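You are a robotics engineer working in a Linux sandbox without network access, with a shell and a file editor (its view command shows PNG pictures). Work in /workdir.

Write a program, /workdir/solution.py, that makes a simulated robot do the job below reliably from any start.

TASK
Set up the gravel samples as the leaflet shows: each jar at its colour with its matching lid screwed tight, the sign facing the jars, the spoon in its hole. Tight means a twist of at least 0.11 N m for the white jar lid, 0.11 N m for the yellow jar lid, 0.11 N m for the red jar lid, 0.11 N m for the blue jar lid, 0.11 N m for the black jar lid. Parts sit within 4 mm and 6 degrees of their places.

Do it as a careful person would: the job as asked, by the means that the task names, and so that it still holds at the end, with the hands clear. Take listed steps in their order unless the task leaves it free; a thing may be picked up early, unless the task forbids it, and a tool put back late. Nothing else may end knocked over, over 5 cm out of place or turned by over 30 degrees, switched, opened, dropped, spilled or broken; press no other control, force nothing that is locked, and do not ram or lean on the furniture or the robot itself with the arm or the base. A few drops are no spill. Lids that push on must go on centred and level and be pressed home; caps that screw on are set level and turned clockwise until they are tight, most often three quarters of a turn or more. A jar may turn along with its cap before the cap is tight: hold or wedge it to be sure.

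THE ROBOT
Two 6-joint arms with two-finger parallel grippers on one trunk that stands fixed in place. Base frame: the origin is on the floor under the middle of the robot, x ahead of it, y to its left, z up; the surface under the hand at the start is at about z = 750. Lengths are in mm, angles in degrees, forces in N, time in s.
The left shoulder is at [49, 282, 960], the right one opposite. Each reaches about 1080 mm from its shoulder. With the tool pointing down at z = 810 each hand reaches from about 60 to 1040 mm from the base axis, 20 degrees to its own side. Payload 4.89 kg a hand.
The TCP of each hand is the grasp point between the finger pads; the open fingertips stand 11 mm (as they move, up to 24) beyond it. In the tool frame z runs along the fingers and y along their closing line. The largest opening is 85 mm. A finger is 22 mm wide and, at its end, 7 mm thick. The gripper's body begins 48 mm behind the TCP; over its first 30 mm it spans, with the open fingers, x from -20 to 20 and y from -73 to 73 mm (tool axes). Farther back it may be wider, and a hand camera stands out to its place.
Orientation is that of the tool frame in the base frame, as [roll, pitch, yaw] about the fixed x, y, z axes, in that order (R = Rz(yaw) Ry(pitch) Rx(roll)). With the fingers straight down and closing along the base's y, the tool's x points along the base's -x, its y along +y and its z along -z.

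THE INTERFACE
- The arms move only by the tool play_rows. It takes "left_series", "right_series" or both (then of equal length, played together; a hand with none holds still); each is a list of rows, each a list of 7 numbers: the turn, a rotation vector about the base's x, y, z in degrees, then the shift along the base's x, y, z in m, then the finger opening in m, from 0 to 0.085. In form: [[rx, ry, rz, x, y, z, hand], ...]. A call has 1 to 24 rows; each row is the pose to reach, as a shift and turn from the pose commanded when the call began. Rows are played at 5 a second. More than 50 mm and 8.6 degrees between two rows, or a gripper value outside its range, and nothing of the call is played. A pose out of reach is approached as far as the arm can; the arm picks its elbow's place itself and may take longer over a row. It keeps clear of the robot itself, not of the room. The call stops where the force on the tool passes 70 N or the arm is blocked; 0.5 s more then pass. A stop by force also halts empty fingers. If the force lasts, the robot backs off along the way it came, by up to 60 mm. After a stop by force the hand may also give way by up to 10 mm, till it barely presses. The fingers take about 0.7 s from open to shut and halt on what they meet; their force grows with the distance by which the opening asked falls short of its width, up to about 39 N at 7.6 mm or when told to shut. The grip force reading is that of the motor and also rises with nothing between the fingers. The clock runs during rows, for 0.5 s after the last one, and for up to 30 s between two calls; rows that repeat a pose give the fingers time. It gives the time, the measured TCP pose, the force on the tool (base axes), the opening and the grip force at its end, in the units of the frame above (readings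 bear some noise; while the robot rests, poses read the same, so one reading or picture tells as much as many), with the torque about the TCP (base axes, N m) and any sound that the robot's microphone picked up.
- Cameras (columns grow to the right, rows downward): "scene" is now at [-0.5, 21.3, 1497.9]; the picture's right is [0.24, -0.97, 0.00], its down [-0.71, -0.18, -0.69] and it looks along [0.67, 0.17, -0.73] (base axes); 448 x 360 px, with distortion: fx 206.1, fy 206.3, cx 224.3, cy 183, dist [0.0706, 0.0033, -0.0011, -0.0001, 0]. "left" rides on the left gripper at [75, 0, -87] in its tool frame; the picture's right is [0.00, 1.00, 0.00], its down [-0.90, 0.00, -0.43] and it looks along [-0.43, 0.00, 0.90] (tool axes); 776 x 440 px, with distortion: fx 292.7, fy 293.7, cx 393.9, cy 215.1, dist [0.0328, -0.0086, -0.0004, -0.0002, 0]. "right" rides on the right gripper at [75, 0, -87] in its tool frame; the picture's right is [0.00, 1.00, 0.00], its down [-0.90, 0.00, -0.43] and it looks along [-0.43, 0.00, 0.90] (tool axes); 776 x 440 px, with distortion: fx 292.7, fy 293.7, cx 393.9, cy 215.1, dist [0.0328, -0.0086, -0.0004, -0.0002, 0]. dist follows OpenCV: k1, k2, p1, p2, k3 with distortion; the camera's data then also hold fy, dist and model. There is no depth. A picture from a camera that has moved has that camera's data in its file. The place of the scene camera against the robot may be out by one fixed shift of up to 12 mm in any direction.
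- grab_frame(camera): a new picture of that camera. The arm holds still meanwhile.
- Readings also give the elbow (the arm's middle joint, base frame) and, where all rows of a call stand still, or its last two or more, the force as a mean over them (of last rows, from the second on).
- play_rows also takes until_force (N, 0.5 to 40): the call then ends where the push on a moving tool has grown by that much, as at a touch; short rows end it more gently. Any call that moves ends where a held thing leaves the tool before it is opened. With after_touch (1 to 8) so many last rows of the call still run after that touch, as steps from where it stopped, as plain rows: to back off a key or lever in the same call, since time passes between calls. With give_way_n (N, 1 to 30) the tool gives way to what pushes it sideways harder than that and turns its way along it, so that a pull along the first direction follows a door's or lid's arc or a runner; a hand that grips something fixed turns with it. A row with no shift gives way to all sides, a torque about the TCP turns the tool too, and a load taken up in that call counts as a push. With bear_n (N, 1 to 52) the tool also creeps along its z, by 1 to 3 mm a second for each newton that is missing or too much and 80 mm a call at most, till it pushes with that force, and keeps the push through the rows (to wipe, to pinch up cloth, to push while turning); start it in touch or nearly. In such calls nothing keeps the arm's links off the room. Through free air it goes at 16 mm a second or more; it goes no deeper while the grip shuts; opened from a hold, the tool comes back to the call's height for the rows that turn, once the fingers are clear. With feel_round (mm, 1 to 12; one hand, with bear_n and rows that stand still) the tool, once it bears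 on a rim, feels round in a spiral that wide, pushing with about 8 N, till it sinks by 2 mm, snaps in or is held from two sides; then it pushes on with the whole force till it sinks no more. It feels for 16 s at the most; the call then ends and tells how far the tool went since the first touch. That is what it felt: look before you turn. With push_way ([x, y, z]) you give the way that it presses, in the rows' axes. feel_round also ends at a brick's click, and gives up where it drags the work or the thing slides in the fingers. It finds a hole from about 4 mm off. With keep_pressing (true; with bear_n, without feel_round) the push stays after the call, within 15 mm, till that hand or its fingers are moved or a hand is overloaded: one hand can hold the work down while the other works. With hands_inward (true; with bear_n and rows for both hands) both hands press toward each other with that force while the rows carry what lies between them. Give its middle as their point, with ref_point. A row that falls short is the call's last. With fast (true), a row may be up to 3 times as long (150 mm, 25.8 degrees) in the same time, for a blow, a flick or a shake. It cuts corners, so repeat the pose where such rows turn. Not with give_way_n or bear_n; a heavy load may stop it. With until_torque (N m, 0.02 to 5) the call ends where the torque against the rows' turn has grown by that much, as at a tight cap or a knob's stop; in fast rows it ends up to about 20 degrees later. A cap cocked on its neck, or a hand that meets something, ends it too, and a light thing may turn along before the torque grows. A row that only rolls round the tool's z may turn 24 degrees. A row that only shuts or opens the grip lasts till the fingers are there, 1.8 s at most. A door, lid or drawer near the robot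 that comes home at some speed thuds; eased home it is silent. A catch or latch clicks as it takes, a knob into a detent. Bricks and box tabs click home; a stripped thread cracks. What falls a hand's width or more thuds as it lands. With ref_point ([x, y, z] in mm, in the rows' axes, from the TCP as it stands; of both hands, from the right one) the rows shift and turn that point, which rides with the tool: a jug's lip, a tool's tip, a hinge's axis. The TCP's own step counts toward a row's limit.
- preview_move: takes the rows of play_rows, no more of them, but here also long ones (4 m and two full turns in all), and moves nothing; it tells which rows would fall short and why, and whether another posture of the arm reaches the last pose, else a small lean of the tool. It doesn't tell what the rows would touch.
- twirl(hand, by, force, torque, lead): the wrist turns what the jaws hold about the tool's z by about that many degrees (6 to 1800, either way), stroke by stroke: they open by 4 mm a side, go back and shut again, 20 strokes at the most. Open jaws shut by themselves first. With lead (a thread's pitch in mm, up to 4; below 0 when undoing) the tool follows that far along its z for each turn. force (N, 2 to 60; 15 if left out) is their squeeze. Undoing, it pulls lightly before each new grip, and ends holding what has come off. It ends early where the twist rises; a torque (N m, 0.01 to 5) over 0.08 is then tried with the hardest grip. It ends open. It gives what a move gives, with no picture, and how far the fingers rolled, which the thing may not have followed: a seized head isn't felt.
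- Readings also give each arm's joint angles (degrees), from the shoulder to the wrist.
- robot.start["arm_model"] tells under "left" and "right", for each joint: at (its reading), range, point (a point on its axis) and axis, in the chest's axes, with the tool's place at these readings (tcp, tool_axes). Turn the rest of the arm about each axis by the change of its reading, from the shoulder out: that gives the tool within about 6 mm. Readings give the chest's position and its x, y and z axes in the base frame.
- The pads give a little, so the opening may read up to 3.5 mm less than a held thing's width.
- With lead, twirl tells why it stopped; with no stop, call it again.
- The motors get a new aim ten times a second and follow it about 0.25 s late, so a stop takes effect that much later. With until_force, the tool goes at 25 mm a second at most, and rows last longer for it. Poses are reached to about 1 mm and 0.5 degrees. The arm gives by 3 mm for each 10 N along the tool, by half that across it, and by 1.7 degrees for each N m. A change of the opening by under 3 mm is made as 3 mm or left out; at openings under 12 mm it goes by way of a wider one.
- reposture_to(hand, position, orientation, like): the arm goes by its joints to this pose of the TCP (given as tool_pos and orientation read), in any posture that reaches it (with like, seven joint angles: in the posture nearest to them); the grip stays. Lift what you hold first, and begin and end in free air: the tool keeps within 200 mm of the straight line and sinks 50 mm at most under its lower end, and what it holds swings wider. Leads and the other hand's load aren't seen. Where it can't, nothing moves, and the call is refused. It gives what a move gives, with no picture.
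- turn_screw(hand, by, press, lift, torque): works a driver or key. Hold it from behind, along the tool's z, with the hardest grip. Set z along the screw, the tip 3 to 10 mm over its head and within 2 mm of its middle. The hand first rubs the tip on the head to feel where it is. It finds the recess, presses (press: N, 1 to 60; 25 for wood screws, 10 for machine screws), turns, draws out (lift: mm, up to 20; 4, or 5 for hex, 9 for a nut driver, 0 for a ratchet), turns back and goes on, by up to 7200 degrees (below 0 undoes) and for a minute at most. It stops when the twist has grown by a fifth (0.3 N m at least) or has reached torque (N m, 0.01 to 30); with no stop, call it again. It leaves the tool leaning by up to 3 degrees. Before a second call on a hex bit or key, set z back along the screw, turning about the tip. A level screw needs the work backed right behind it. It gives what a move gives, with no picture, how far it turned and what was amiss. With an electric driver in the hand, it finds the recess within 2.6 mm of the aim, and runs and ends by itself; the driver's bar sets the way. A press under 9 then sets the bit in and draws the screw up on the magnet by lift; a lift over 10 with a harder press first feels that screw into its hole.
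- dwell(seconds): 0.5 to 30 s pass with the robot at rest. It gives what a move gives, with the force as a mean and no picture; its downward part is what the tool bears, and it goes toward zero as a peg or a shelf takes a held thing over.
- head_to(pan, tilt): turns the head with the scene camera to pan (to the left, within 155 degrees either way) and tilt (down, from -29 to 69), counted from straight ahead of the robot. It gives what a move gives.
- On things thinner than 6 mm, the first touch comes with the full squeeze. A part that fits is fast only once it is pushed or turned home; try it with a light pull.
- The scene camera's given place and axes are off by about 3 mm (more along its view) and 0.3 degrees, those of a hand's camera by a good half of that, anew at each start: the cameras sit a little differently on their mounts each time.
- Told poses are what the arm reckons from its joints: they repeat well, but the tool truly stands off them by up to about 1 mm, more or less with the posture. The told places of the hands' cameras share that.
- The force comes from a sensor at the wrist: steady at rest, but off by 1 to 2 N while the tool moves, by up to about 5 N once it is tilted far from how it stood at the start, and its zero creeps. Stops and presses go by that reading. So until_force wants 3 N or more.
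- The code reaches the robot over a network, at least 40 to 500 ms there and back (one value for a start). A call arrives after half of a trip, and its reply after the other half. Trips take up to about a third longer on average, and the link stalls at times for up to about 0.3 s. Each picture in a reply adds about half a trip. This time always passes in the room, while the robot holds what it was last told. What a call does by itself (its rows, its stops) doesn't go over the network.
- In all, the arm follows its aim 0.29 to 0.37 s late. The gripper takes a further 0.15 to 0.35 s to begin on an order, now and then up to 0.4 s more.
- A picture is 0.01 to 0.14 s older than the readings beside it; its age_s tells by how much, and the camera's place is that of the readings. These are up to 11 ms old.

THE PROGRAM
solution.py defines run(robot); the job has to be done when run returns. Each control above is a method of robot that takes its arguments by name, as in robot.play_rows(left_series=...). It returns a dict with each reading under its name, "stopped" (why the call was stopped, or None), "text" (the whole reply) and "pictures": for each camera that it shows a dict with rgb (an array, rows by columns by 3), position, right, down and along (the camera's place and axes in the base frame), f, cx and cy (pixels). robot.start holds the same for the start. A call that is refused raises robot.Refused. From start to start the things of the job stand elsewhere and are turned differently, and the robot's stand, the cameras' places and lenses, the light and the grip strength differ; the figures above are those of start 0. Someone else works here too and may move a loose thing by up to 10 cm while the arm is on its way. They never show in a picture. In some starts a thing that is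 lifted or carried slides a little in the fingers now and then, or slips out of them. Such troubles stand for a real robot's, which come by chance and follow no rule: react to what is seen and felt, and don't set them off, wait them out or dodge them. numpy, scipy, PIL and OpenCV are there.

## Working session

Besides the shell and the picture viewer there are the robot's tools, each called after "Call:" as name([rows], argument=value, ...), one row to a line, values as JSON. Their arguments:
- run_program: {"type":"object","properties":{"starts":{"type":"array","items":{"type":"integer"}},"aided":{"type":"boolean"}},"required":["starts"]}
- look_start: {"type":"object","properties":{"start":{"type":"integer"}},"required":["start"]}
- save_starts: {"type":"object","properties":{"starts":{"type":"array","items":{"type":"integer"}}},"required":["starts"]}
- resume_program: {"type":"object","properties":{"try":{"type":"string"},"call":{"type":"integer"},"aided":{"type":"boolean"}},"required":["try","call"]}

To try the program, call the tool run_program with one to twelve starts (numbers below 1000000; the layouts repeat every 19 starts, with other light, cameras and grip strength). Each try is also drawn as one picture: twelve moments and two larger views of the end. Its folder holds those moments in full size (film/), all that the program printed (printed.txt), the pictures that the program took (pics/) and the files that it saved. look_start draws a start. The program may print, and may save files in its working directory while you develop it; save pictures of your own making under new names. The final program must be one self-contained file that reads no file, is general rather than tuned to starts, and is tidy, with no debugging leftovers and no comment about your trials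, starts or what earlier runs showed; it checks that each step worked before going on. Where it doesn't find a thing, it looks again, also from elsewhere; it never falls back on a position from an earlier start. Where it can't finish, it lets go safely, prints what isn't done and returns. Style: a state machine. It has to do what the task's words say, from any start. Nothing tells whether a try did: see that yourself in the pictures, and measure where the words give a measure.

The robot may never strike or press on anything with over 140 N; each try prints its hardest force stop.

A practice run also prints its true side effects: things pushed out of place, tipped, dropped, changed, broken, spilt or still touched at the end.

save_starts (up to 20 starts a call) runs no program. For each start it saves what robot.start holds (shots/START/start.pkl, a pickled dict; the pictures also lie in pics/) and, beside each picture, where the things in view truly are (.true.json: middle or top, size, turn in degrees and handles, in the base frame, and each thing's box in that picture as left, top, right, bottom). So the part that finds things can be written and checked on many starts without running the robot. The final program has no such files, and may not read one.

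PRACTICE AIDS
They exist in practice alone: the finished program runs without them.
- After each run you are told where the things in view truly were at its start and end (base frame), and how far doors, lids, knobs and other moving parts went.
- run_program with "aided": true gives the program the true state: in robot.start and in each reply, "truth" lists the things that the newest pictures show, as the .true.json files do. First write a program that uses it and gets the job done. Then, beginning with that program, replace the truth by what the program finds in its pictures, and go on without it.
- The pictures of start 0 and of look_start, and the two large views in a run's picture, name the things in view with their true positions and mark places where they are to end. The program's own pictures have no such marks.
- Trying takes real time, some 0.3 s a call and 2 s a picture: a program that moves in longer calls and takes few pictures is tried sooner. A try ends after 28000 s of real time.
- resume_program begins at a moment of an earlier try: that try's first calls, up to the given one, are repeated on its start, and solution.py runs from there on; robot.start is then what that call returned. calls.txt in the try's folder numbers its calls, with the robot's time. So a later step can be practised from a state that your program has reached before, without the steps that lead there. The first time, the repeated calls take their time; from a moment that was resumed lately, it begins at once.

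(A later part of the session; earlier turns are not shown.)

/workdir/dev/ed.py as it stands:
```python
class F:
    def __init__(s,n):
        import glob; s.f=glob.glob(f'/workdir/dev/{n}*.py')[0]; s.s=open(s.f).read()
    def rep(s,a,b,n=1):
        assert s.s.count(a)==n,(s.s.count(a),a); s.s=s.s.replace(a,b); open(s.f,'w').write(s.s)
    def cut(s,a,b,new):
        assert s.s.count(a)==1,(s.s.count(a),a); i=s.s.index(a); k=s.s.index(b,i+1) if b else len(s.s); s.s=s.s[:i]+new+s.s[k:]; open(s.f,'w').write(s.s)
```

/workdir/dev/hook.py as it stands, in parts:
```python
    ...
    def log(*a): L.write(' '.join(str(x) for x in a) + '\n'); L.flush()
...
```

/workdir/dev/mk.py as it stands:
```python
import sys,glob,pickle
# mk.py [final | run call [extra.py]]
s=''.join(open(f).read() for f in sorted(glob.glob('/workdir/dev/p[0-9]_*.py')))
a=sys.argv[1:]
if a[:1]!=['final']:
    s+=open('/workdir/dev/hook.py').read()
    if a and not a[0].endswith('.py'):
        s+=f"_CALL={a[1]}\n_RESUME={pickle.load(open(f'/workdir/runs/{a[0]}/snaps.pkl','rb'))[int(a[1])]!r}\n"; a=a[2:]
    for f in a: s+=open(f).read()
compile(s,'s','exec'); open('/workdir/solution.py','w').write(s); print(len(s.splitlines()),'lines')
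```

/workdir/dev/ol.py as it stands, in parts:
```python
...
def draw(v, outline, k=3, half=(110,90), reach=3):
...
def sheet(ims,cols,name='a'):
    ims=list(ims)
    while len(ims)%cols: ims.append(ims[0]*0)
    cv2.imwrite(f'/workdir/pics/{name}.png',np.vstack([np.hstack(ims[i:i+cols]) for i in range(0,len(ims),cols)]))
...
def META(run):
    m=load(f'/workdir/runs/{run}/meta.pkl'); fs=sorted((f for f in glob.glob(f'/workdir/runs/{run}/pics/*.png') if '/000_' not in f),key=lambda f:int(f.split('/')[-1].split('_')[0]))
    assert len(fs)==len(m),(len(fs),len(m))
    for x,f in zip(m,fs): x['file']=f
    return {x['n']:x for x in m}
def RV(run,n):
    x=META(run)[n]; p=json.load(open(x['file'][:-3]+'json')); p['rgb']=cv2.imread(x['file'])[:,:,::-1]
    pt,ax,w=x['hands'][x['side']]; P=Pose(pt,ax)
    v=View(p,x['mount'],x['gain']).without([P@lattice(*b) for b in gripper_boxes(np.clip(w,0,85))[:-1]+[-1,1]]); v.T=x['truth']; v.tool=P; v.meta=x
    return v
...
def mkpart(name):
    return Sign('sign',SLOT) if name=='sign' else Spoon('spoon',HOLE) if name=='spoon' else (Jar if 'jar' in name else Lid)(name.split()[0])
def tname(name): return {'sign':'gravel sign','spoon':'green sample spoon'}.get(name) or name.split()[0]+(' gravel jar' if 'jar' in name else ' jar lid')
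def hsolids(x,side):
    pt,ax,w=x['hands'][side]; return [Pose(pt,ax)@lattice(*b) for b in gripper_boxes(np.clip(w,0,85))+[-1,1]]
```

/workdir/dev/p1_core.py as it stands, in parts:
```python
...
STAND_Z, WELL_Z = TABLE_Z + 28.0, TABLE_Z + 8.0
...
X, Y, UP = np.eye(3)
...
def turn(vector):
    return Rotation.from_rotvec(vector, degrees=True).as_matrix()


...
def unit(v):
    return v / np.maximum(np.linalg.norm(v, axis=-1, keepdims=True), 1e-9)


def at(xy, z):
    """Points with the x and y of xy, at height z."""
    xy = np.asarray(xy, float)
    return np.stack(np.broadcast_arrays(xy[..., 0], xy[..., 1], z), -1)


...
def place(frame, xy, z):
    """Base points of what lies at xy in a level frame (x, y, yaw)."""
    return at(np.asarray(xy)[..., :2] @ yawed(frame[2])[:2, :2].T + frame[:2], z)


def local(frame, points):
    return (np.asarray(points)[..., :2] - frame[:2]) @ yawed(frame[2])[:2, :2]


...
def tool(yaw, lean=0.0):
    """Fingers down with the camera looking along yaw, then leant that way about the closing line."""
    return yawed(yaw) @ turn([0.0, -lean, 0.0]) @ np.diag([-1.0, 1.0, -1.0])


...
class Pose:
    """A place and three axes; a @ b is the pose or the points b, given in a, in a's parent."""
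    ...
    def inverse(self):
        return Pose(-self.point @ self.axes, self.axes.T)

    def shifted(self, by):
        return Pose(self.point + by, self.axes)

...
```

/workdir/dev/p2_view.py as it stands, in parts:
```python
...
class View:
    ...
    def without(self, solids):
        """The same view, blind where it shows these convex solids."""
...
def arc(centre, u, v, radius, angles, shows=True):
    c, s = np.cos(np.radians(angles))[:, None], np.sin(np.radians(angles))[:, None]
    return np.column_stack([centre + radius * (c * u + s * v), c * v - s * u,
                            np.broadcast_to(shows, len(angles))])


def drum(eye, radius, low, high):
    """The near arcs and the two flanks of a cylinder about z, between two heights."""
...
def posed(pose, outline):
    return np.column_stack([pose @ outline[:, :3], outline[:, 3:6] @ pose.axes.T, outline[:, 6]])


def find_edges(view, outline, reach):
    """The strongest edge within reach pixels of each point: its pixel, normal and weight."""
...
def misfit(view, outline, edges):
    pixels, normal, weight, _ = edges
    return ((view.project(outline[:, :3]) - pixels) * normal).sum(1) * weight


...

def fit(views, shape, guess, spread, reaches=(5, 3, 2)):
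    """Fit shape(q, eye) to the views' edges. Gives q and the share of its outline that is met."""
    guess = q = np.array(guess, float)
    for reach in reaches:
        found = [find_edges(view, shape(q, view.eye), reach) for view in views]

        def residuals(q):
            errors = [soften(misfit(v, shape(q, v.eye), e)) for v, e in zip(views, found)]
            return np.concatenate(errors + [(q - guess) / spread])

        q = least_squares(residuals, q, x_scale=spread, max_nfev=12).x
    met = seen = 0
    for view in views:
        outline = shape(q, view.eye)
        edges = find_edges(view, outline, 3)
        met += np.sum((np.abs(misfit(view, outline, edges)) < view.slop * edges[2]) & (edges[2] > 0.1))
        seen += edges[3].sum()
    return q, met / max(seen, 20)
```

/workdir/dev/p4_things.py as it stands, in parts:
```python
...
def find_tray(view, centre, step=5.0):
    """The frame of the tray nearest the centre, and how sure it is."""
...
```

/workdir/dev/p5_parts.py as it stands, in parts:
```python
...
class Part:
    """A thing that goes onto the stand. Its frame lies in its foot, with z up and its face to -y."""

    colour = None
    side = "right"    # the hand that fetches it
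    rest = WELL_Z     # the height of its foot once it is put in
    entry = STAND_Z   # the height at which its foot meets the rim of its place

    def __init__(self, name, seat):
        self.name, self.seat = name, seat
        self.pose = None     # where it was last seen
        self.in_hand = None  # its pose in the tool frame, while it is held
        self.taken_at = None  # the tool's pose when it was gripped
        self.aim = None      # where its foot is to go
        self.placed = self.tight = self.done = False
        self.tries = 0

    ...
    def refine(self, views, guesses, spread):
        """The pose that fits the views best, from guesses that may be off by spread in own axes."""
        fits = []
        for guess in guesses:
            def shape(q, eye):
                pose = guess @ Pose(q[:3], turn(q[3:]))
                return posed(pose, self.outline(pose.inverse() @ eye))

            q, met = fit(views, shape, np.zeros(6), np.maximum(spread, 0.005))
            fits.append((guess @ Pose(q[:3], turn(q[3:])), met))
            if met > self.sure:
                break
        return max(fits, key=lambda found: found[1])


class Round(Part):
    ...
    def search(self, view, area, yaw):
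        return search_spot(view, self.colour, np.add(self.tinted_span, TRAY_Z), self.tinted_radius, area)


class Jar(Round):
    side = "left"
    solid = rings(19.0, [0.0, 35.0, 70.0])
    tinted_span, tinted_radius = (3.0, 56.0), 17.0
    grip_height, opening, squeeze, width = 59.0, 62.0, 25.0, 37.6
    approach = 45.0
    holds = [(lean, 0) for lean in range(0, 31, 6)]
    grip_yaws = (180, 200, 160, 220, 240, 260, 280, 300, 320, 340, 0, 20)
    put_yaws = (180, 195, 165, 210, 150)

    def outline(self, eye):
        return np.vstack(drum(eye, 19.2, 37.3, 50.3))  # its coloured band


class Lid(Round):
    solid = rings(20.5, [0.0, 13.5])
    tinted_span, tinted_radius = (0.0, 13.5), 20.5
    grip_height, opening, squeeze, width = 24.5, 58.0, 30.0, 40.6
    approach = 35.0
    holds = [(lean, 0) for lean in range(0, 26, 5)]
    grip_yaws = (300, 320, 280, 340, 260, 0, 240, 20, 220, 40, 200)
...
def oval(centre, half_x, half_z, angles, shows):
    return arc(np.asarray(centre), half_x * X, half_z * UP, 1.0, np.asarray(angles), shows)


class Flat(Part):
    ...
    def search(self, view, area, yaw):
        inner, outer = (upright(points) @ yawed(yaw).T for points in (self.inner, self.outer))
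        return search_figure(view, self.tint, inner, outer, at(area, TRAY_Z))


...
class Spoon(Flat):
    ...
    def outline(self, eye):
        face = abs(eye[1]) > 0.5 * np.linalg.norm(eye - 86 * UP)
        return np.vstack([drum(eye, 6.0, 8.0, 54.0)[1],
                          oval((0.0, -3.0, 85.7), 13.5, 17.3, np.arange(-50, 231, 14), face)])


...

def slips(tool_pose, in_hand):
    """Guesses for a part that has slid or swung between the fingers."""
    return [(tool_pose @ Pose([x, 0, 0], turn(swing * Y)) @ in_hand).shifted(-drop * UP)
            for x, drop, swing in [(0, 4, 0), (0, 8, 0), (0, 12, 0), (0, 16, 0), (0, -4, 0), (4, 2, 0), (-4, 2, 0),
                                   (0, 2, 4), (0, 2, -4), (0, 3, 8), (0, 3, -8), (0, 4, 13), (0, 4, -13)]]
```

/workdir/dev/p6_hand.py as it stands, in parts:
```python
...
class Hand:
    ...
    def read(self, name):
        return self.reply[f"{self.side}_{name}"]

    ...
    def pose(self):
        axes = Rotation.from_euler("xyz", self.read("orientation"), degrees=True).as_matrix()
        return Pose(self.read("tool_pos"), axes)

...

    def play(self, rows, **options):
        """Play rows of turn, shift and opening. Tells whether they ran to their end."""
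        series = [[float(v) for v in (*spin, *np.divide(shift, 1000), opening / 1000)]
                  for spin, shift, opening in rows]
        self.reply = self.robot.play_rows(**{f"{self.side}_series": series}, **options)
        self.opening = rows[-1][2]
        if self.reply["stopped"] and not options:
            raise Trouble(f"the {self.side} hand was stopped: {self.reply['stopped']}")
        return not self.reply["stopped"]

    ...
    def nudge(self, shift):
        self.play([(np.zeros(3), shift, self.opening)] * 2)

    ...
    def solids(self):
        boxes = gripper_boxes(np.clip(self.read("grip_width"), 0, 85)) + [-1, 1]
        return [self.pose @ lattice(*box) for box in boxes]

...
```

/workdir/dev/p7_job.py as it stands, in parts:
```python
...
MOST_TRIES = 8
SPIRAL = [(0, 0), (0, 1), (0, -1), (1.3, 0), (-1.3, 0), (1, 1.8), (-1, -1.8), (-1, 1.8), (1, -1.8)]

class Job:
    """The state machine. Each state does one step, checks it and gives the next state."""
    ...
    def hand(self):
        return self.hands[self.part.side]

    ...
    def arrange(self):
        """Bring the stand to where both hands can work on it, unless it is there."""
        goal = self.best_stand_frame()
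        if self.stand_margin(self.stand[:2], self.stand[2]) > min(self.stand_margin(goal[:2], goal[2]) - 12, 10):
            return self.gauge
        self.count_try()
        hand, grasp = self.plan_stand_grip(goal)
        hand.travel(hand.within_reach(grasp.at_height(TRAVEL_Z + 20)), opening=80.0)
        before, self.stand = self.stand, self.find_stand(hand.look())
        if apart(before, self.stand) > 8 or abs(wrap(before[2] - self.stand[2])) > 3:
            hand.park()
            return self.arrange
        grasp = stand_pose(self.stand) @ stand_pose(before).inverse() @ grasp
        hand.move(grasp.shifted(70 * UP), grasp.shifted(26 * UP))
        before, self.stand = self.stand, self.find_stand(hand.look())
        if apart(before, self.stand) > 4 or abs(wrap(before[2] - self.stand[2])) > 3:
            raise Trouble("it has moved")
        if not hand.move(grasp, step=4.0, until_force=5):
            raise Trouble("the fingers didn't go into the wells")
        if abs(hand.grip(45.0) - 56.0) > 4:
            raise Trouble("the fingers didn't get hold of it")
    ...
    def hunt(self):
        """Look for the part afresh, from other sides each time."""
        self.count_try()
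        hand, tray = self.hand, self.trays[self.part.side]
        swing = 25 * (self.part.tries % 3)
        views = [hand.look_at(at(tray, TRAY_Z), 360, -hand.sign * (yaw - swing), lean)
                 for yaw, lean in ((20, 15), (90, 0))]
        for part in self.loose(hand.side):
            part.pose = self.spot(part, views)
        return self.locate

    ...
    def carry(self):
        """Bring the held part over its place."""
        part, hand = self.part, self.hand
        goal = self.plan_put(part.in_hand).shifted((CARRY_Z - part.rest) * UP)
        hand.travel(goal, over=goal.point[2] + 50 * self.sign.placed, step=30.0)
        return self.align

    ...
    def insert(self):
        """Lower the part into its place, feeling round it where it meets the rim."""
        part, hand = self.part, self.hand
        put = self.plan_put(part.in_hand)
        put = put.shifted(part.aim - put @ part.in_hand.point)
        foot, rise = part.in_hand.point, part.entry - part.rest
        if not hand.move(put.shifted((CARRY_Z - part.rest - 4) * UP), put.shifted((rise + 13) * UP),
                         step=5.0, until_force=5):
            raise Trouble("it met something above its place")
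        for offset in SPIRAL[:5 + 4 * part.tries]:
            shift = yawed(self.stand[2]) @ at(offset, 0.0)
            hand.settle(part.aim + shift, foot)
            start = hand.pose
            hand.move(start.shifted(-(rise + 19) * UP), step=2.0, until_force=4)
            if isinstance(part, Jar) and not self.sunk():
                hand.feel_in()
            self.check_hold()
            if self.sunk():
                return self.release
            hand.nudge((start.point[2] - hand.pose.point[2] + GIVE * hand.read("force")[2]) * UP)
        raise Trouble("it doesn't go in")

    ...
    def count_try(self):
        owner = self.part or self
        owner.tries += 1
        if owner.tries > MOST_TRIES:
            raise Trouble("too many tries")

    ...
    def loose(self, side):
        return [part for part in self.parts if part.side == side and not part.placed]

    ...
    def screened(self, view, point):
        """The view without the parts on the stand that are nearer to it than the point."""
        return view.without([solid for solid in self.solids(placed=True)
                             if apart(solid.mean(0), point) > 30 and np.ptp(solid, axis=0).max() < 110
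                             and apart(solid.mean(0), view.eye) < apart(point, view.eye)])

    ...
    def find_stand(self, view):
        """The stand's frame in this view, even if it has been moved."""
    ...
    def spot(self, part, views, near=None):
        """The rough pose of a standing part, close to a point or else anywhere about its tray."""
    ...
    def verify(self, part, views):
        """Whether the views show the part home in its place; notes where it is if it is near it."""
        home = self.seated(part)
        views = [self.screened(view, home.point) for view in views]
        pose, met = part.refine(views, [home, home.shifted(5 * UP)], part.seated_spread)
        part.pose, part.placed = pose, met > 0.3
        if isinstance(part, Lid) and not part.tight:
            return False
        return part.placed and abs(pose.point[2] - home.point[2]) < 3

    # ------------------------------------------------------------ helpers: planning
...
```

```bash
cd /workdir && cp -r dev /tmp/dev_bak_020 && cat > /tmp/e.py <<'E'
exec(open('/workdir/dev/ed.py').read())
f=F('p5')
f.rep('''            fits.append((guess @ Pose(q[:3], turn(q[3:])), met))
            if met > self.sure:
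                break
        return max(fits, key=lambda found: found[1])
''','''            pose = guess @ Pose(q[:3], turn(q[3:]))
            fits.append((pose, met * self.trust(views, pose)))
            if fits[-1][1] > self.sure:
                break
        return max(fits, key=lambda found: found[1])

    def trust(self, views, pose):
        """How far edges that fit this pose can be taken for the part's own."""
        return 1.0
''')
f.rep('''        return np.vstack(drum(eye, 19.2, 37.3, 50.3))  # its coloured band
''','''        return np.vstack(drum(eye, 19.2, 37.3, 50.3))  # its coloured band

    def trust(self, views, pose):
        """The band is plain, where the gravel is full of edges."""
        found = [find_edges(view, posed(pose, drum(pose.inverse() @ view.eye, 19.2, 43.0, 44.6)[0]), 1)
                 for view in views]
        rough, seen = np.sum([[weight.sum(), seen.sum()] for _, _, weight, seen in found], axis=0)
        return min(1.2 * (1 - rough / max(seen, 1)), 1.0)
''')
f.cut('def slips(',None,'''def slips(tool_pose, in_hand):
    """Guesses for a part that has slid or swung between the fingers."""
    ways = [(0, drop, 0) for drop in range(-16, 37, 4)] + [(4, 2, 0), (-4, 2, 0)]
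    ways += [(0, drop, side * swing) for drop in (2, 10, 18) for swing in (4, 8, 13) for side in (-1, 1)]
    return [(tool_pose @ Pose([x, 0, 0], turn(swing * Y)) @ in_hand).shifted(-drop * UP)
            for x, drop, swing in sorted(ways, key=lambda way: np.abs(way) @ [2, 1, 6])]
''')
f=F('p6')
f.rep('''    def play(self, rows, **options):''','''    def play(self, rows, strict=True, **options):''')
f.rep('''if self.reply["stopped"] and not options:''','''if self.reply["stopped"] and strict and not options:''')
f.rep('''        self.play([(np.zeros(3), shift, self.opening)] * 2)''','''        self.play([(np.zeros(3), shift, self.opening)] * 2, strict=False)''')
f=F('p7')
f.rep('''over=goal.point[2] + 50 * self.sign.placed, step=30.0)''','''over=goal.point[2] + (50 if self.sign.placed else 25), step=30.0)''')
f.rep('''        for part in self.loose(hand.side):
            part.pose = self.spot(part, views)
        return self.locate''','''        tray, met = find_tray(views[-1], tray[:2])
        if met > 0.35:
            self.trays[hand.side] = tray
        for part in self.loose(hand.side):
            part.pose = self.spot(part, views)
        return self.locate''')
f.rep('''        self.count_try()
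        return self.screw if part.placed and isinstance(part, Lid) else self.hunt
''','''        self.count_try()
        if not part.placed:
            return self.hunt
        if isinstance(part, Lid):
            return self.screw
        part.placed = False
        return self.grasp
''')
f.rep('''        return part.placed and abs(pose.point[2] - home.point[2]) < 3
''','''        middle = part.solid[:, 2].max() / 2 * UP
        return part.placed and np.linalg.norm(pose @ middle - home @ middle) < 3 + 0.3 * part.tries
''')
E
python3 /tmp/e.py && python3 dev/mk.py && cat > dev/t21.py <<'E'
exec(open('dev/ol.py').read())
# slide search from the nominal hold and from holds that are too high
import sys
for run in sys.argv[1:]:
    M=META(run); ns=[n for n in M if M[n]['state']=='align']
    for a,b in zip(ns[::2],ns[1::2]):
        x=M[a]; own=RV(run,a); oth=RV(run,b).without(hsolids(x,x['side'])); p=mkpart(x['part'])
        if 'lid' in x['part']: continue
        t=oth.T[tname(x['part'])]; out=[]
        for d in (0,10,21):
            ih=own.tool.inverse()@(own.tool@Pose(*x['in_hand'])).shifted(d*UP); t0=time.time()
            po,met=p.refine([own,oth],[own.tool@ih],p.held_spread); m0=met
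            if met<p.sure:
                s,sm=p.refine([own,oth],slips(own.tool,ih),p.held_spread)
                if sm>met+0.15: po,met=s,sm
            e=(po@(p.solid[:,2].max()/2*UP))[2]-t['centre'][2]
            out.append('%4.0f%s %.2f/%.2f %.0fs|'%(e,'!' if abs(e)>2.5 else ' ',m0,met,time.time()-t0))
        print(run[4:],x['part'][:5],*out)
E
python3 dev/t21.py 019_start8 019_start13 019_start5 019_start10
```

```text
1466 lines
start8 black    1  0.83/0.83 0s|    1  0.28/0.83 1s|    1  0.35/0.83 2s|
start8 blue     1  0.83/0.83 0s|    1  0.09/0.83 1s|    1  0.28/0.83 1s|
start8 red j    1  1.00/1.00 0s|    1  0.47/1.00 1s|    1  0.37/1.00 2s|
start8 yello    1  0.96/0.96 0s|    1  0.42/1.00 1s|    1  0.30/1.00 2s|
start8 white   -0  0.21/0.71 4s|   -0  0.35/0.70 4s|   27! 0.28/0.63 4s|
start8 white    1  0.31/0.68 4s|    1  0.30/0.68 4s|    1  0.31/0.68 4s|
start8 sign    1  0.92/0.92 0s|    1  0.42/0.92 1s|    1  0.50/0.92 3s|
start8 spoon    0  0.88/0.88 0s|   10! 0.92/0.92 0s|   20! 0.92/0.92 0s|
start13 black   -1  0.71/0.71 4s|   -1  0.28/0.71 4s|   -1  0.55/0.71 4s|
start13 blue    -1  0.76/0.76 4s|    3! 0.17/0.76 4s|   -1  0.34/0.76 4s|
start13 red j   -1  0.84/0.84 0s|   -1  0.32/0.84 1s|   -1  0.35/0.84 2s|
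start13 yello   -1  0.92/0.92 0s|   -1  0.41/0.92 1s|   -1  0.30/0.92 1s|
start13 white   -1  0.84/0.84 0s|   -1  0.43/0.85 0s|   -1  0.25/0.84 1s|
start13 sign    1  0.57/0.83 3s|    1  0.51/0.84 4s|   45! 0.45/0.45 8s|
start13 sign    2  0.48/0.85 3s|    2  0.44/0.85 4s|    2  0.47/0.86 5s|
start13 spoon    0  0.95/0.95 0s|   10! 0.98/0.98 0s|   21! 0.97/0.97 0s|
start5 black    0  0.83/0.83 0s|    0  0.34/0.83 1s|    1  0.36/0.83 1s|
start5 blue     1  0.83/0.83 0s|    1  0.17/0.83 0s|    1  0.23/0.83 1s|
start5 red j    1  0.87/0.87 0s|    0  0.50/0.83 1s|    1  0.34/0.83 1s|
start5 yello    0  1.00/1.00 0s|    0  0.31/1.00 1s|    0  0.24/1.00 1s|
start5 white    0  0.84/0.84 0s|    1  0.13/0.88 0s|    0  0.30/0.84 1s|
start5 sign    1  0.92/0.92 0s|    1  0.37/0.92 1s|    1  0.47/0.92 3s|
start5 spoon    0  0.84/0.84 0s|   10! 0.80/0.80 0s|   21! 0.82/0.82 0s|
start5 spoon    0  0.77/0.77 0s|   10! 0.68/0.68 0s|   21! 0.60/0.60 0s|
start10 black   -1  0.83/0.83 0s|   -1  0.40/0.83 1s|   -1  0.36/0.83 1s|
start10 blue    -0  0.88/0.88 0s|   -0  0.50/0.92 1s|   -0  0.27/0.88 1s|
start10 red j    0  0.92/0.92 0s|    0  0.46/0.92 1s|    0  0.43/0.92 1s|
start10 yello    0  1.00/1.00 0s|    0  0.21/1.00 1s|    0  0.44/1.00 1s|
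start10 white    0  0.89/0.89 0s|    0  0.17/0.89 0s|    0  0.35/0.89 1s|
start10 sign   -1  0.96/0.96 0s|   -1  0.41/0.96 1s|   -1  0.49/0.96 3s|
start10 spoon   -1  0.75/0.75 0s|    9! 0.70/0.70 0s|   20! 0.71/0.71 0s|
```

```bash
cd /workdir && cat > /tmp/e.py <<'E'
exec(open('/workdir/dev/ed.py').read())
f=F('p5')
f.rep('''        return np.vstack([drum(eye, 6.0, 8.0, 54.0)[1],
                          oval((0.0, -3.0, 85.7), 13.5, 17.3, np.arange(-50, 231, 14), face)])
''','''        return np.vstack([drum(eye, 6.0, 8.0, 54.0)[1], self.end(eye),
                          oval((0.0, -3.0, 85.7), 13.5, 17.3, np.arange(-50, 231, 14), face)])

    def end(self, eye):
        """The end of its handle, which only shows while it is held."""
        near = unit(at(eye, 0.0))
        return arc(np.zeros(3), near, np.cross(UP, near), 6.0, np.arange(-45, 46, 15), self.in_hand is not None)

    def trust(self, views, pose):
        """The flanks fit at any height, so the end has to be met too."""
        ends = [posed(pose, self.end(pose.inverse() @ view.eye)) for view in views]
        met, seen = np.sum([matches(view, end) for view, end in zip(views, ends)], axis=0)
        return min(0.4 + met / seen, 1.0) if seen else 1.0
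''')
f=F('p2')
f.cut('''    met = seen = 0
''',None,'''    met, seen = np.sum([matches(view, shape(q, view.eye)) for view in views], axis=0)
    return q, met / max(seen, 20)
''')
f.rep('''def fit(views''','''def matches(view, outline):
    """How many points of the outline lie on an edge, and how many are in sight."""
    edges = _, _, weight, seen = find_edges(view, outline, 3)
    return np.sum((np.abs(misfit(view, outline, edges)) < view.slop * weight) & (weight > 0.1)), seen.sum()


def fit(views''')
E
python3 /tmp/e.py && sed -i "s/if 'lid' in x\['part'\]: continue/if 'spoon' not in x['part']: continue\n        p.in_hand=1/" dev/t21.py && python3 dev/t21.py 019_start{5,7,8,9,10,11,12,13} 017_start{1,2,3,6}
```

```text
start5 spoon    3! 0.87/0.87 0s|    3! 0.87/0.87 0s|   21! 0.52/0.52 1s|
start5 spoon    2  0.78/0.78 0s|    3! 0.78/0.78 0s|    3! 0.43/0.78 1s|
start7 spoon    1  0.86/0.86 0s|    6! 0.73/0.73 0s|   15! 0.52/0.52 1s|
start8 spoon    2  0.90/0.90 0s|    2  0.90/0.90 0s|    2  0.47/0.90 1s|
start9 spoon    2  0.74/0.74 0s|    7! 0.69/0.69 0s|    8! 0.38/0.69 1s|
start10 spoon    0  0.79/0.79 0s|    0  0.79/0.79 0s|    0  0.44/0.79 2s|
start11 spoon    2  0.72/0.72 0s|    2  0.57/0.74 1s|    2  0.37/0.74 2s|
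start12 spoon    0  0.80/0.80 0s|    0  0.80/0.80 0s|    0  0.36/0.80 2s|
start13 spoon    1  0.96/0.96 0s|    1  0.96/0.96 0s|    1  0.48/0.96 1s|
start1 spoon    2  0.81/0.81 0s|    2  0.82/0.82 0s|    2  0.42/0.84 1s|
start2 spoon    2  0.67/0.67 0s|    7! 0.57/0.57 1s|    2  0.43/0.68 2s|
start3 spoon    1  0.84/0.84 0s|    1  0.84/0.84 0s|    1  0.62/0.84 1s|
start6 spoon    2  0.83/0.83 0s|    2  0.83/0.83 0s|   23! 0.55/0.55 1s|
```

```bash
cd /workdir && python3 -c "
exec(open('dev/ol.py').read())
ims=[]
for run in ['019_start5','019_start7','019_start12','017_start6']:
    M=META(run); a,b=[n for n in M if M[n]['state']=='align' and M[n]['part']=='spoon'][:2]; x=M[a]; own=RV(run,a); oth=RV(run,b); p=mkpart('spoon'); p.in_hand=1
    po,met=p.refine([own,oth],[own.tool@Pose(*x['in_hand'])],(3,.5,0,.5,3,.3))
    for v in (own,oth): ims.append(draw(v,posed(po,p.end(po.inverse()@v.eye)),k=6,half=(24,24)))
sheet(ims,4)
"
```

```text
(no output)
```

View /workdir/pics/a.png

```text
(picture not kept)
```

```bash
cd /workdir && cat > dev/t22.py <<'E'
exec(open('dev/ol.py').read())
import re,sys
def aim(run,name,held_flag,spread=None):
    M=META(run); a,b=[n for n in M if M[n]['state']=='align' and M[n]['part']==name][-2:]; x=M[a]
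    own=RV(run,a); other=RV(run,b).without(hsolids(x,x['side'])); p=mkpart(name); p.in_hand=held_flag
    j=Job.__new__(Job); j.parts=[mkpart(n) for n in x['placed']]; j.stand=x['stand']; j.part=p
    for q in j.parts: q.placed=True
    held=own.tool@Pose(*x['in_hand']); seen=j.find_stand(other.without([held@p.solid])); j.stand=seen
    frame,met=fit([own.without([held@p.solid,*j.solids(True)])],stand_shape,seen,[2.,2.,.1])
    sh=place(frame,p.seat,0)-place(seen,p.seat,0); other.eye=other.eye+sh; j.stand=frame
    views=[j.screened(v,held.point) for v in (own,other)]
    po,m=p.refine(views,[held],spread or p.held_spread)
    L=open(f'runs/{run}/log.txt').read().split('\n'); i=[k for k,l in enumerate(L) if l.startswith('== release '+name)][-1]
    g=re.search(r'> \[(.*?)\] \[(.*?)\]',L[i-1]); T=Pose(np.array(g[1].split(),float),Rotation.from_euler('xyz',np.array(g[2].split(),float),degrees=True).as_matrix())
    foot=T@(own.tool.inverse()@po.point)
    return np.r_[local(frame,foot)-p.seat,foot[2]-758],sh[:2]
R=[f'019_start{s}' for s in (5,7,8,9,10,11,12,13)]+[f'017_start{s}' for s in (1,2,3,6)]
A=np.array([np.r_[aim(r,'spoon',None)[0],aim(r,'spoon',1)[0],aim(r,'spoon',1,(3,.5,.5,.5,3,.3))[0],aim(r,'spoon',1,(.01,.5,.01,.5,.01,.3))[0],aim(r,'sign',1)[0],aim(r,'spoon',1)[1]] for r in R]); np.set_printoptions(precision=1); print(A); print(A.mean(0)); print(A.std(0))
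E
python3 dev/t22.py
```

```text
[[ 1.8 -0.1  0.7  1.2 -0.1  1.6  1.1 -0.1  1.3  2.  -0.   0.7 -0.   0.1  0.2 -2.3  0.5]
 [-0.4 -0.  -0.  -1.  -0.   1.2 -1.1  0.   0.7 -0.6  0.1 -0.1 -0.1  0.6  0.3  0.4  1.2]
 [ 0.2 -0.1 -2.4 -0.4 -0.2 -1.6 -0.6 -0.1 -2.2 -0.7 -0.2 -3.2 -0.4 -0.1  0.9 -1.2  0.8]
 [ 0.5 -0.1  0.4  0.1 -0.1  1.4  0.  -0.1  1.   0.7 -0.   0.3 -0.   0.2  0.3 -1.   1.9]
 [-0.5  0.2 -0.2 -0.8  0.2  0.9 -0.9  0.2  0.6 -0.3  0.2 -0.2 -1.  -0.  -0.3  0.4 -1.4]
 [ 0.4  0.2  0.1 -0.3  0.2  1.7 -0.4  0.2  1.2 -0.2  0.2  0.1  0.3  0.3 -0.3  0.7  0.8]
 [ 0.1 -0.3  1.  -0.2 -0.3  1.7 -0.3 -0.3  1.3  0.2 -0.3  0.2 -0.5 -0.3  0.1 -1.  -2.4]
 [-0.2 -0.1  0.4 -0.6 -0.1  0.4 -0.7 -0.1  0.3  0.  -0.  -0.1  0.7  0.1 29.1 -1.9  0. ]
 [-0.3  0.3  0.5 -1.3  0.3  1.6 -1.5  0.3  1.   0.   0.5  0.   0.1  0.   0.6 -2.2 -1.4]
 [ 0.6 -0.1 -0.2 -0.1 -0.2  1.2 -0.2 -0.1  0.8 -0.  -0.2 -0.   0.4 -0.1 -0.3 -1.2  0.7]
 [ 1.3 -0.6  0.3  0.5 -0.6  0.8  0.3 -0.6  0.4  0.5 -0.6 -0.3  0.6  0.6 -0.5 -1.1 -1.2]
 [-0.1  0.1 -0.1 -0.1  0.1  0.7 -0.2  0.1  0.5 -0.6  0.1 -0.1  1.3  0.2  0.4 -1.8  1. ]]
[ 0.3 -0.1  0.  -0.3 -0.1  1.  -0.4 -0.   0.6  0.1 -0.  -0.2  0.1  0.1  2.5 -1.   0.1]
[0.7 0.2 0.8 0.6 0.2 0.9 0.6 0.2 0.9 0.7 0.3 0.9 0.6 0.3 8.  1.  1.3]
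```

```bash
cd /workdir && cat > /tmp/e.py <<'E'
exec(open('/workdir/dev/ed.py').read())
f=F('p5')
f.rep("arc(np.zeros(3), near, np.cross(UP, near), 6.0,","arc(0.5 * UP, near, np.cross(UP, near), 5.85,")
f=F('p7')
f.rep("SPIRAL = [(0, 0), (0, 1), (0, -1), (1.3, 0), (-1.3, 0), (1, 1.8), (-1, -1.8), (-1, 1.8), (1, -1.8)]",
"SPIRAL = [(0, 0), (1.2, 0), (-1.2, 0), (0, 1), (0, -1), (2.4, 0), (-2.4, 0),\n          (1, 1.8), (-1, -1.8), (-1, 1.8), (1, -1.8)]")
f.rep("SPIRAL[:5 + 4 * part.tries]","SPIRAL[:part.probes + 2 * part.tries]")
f=F('p5')
f.rep('''    entry = STAND_Z   # the height at which its foot meets the rim of its place
''','''    entry = STAND_Z   # the height at which its foot meets the rim of its place
    probes = 5        # at how many spots to feel for its place before looking again
''')
f.rep('''    approach = 45.0
''','''    approach, probes = 45.0, 1
''')
E
python3 /tmp/e.py && python3 dev/t22.py | tail -2 && python3 dev/mk.py
```

```text
[ 0.3 -0.1  0.  -0.2 -0.1  0.3 -0.2 -0.   0.1  0.1 -0.  -0.2  0.1  0.1  2.5 -1.   0.1]
[0.7 0.2 0.8 0.6 0.2 0.9 0.7 0.2 0.9 0.7 0.2 0.9 0.6 0.3 8.  1.  1.3]
1479 lines
```

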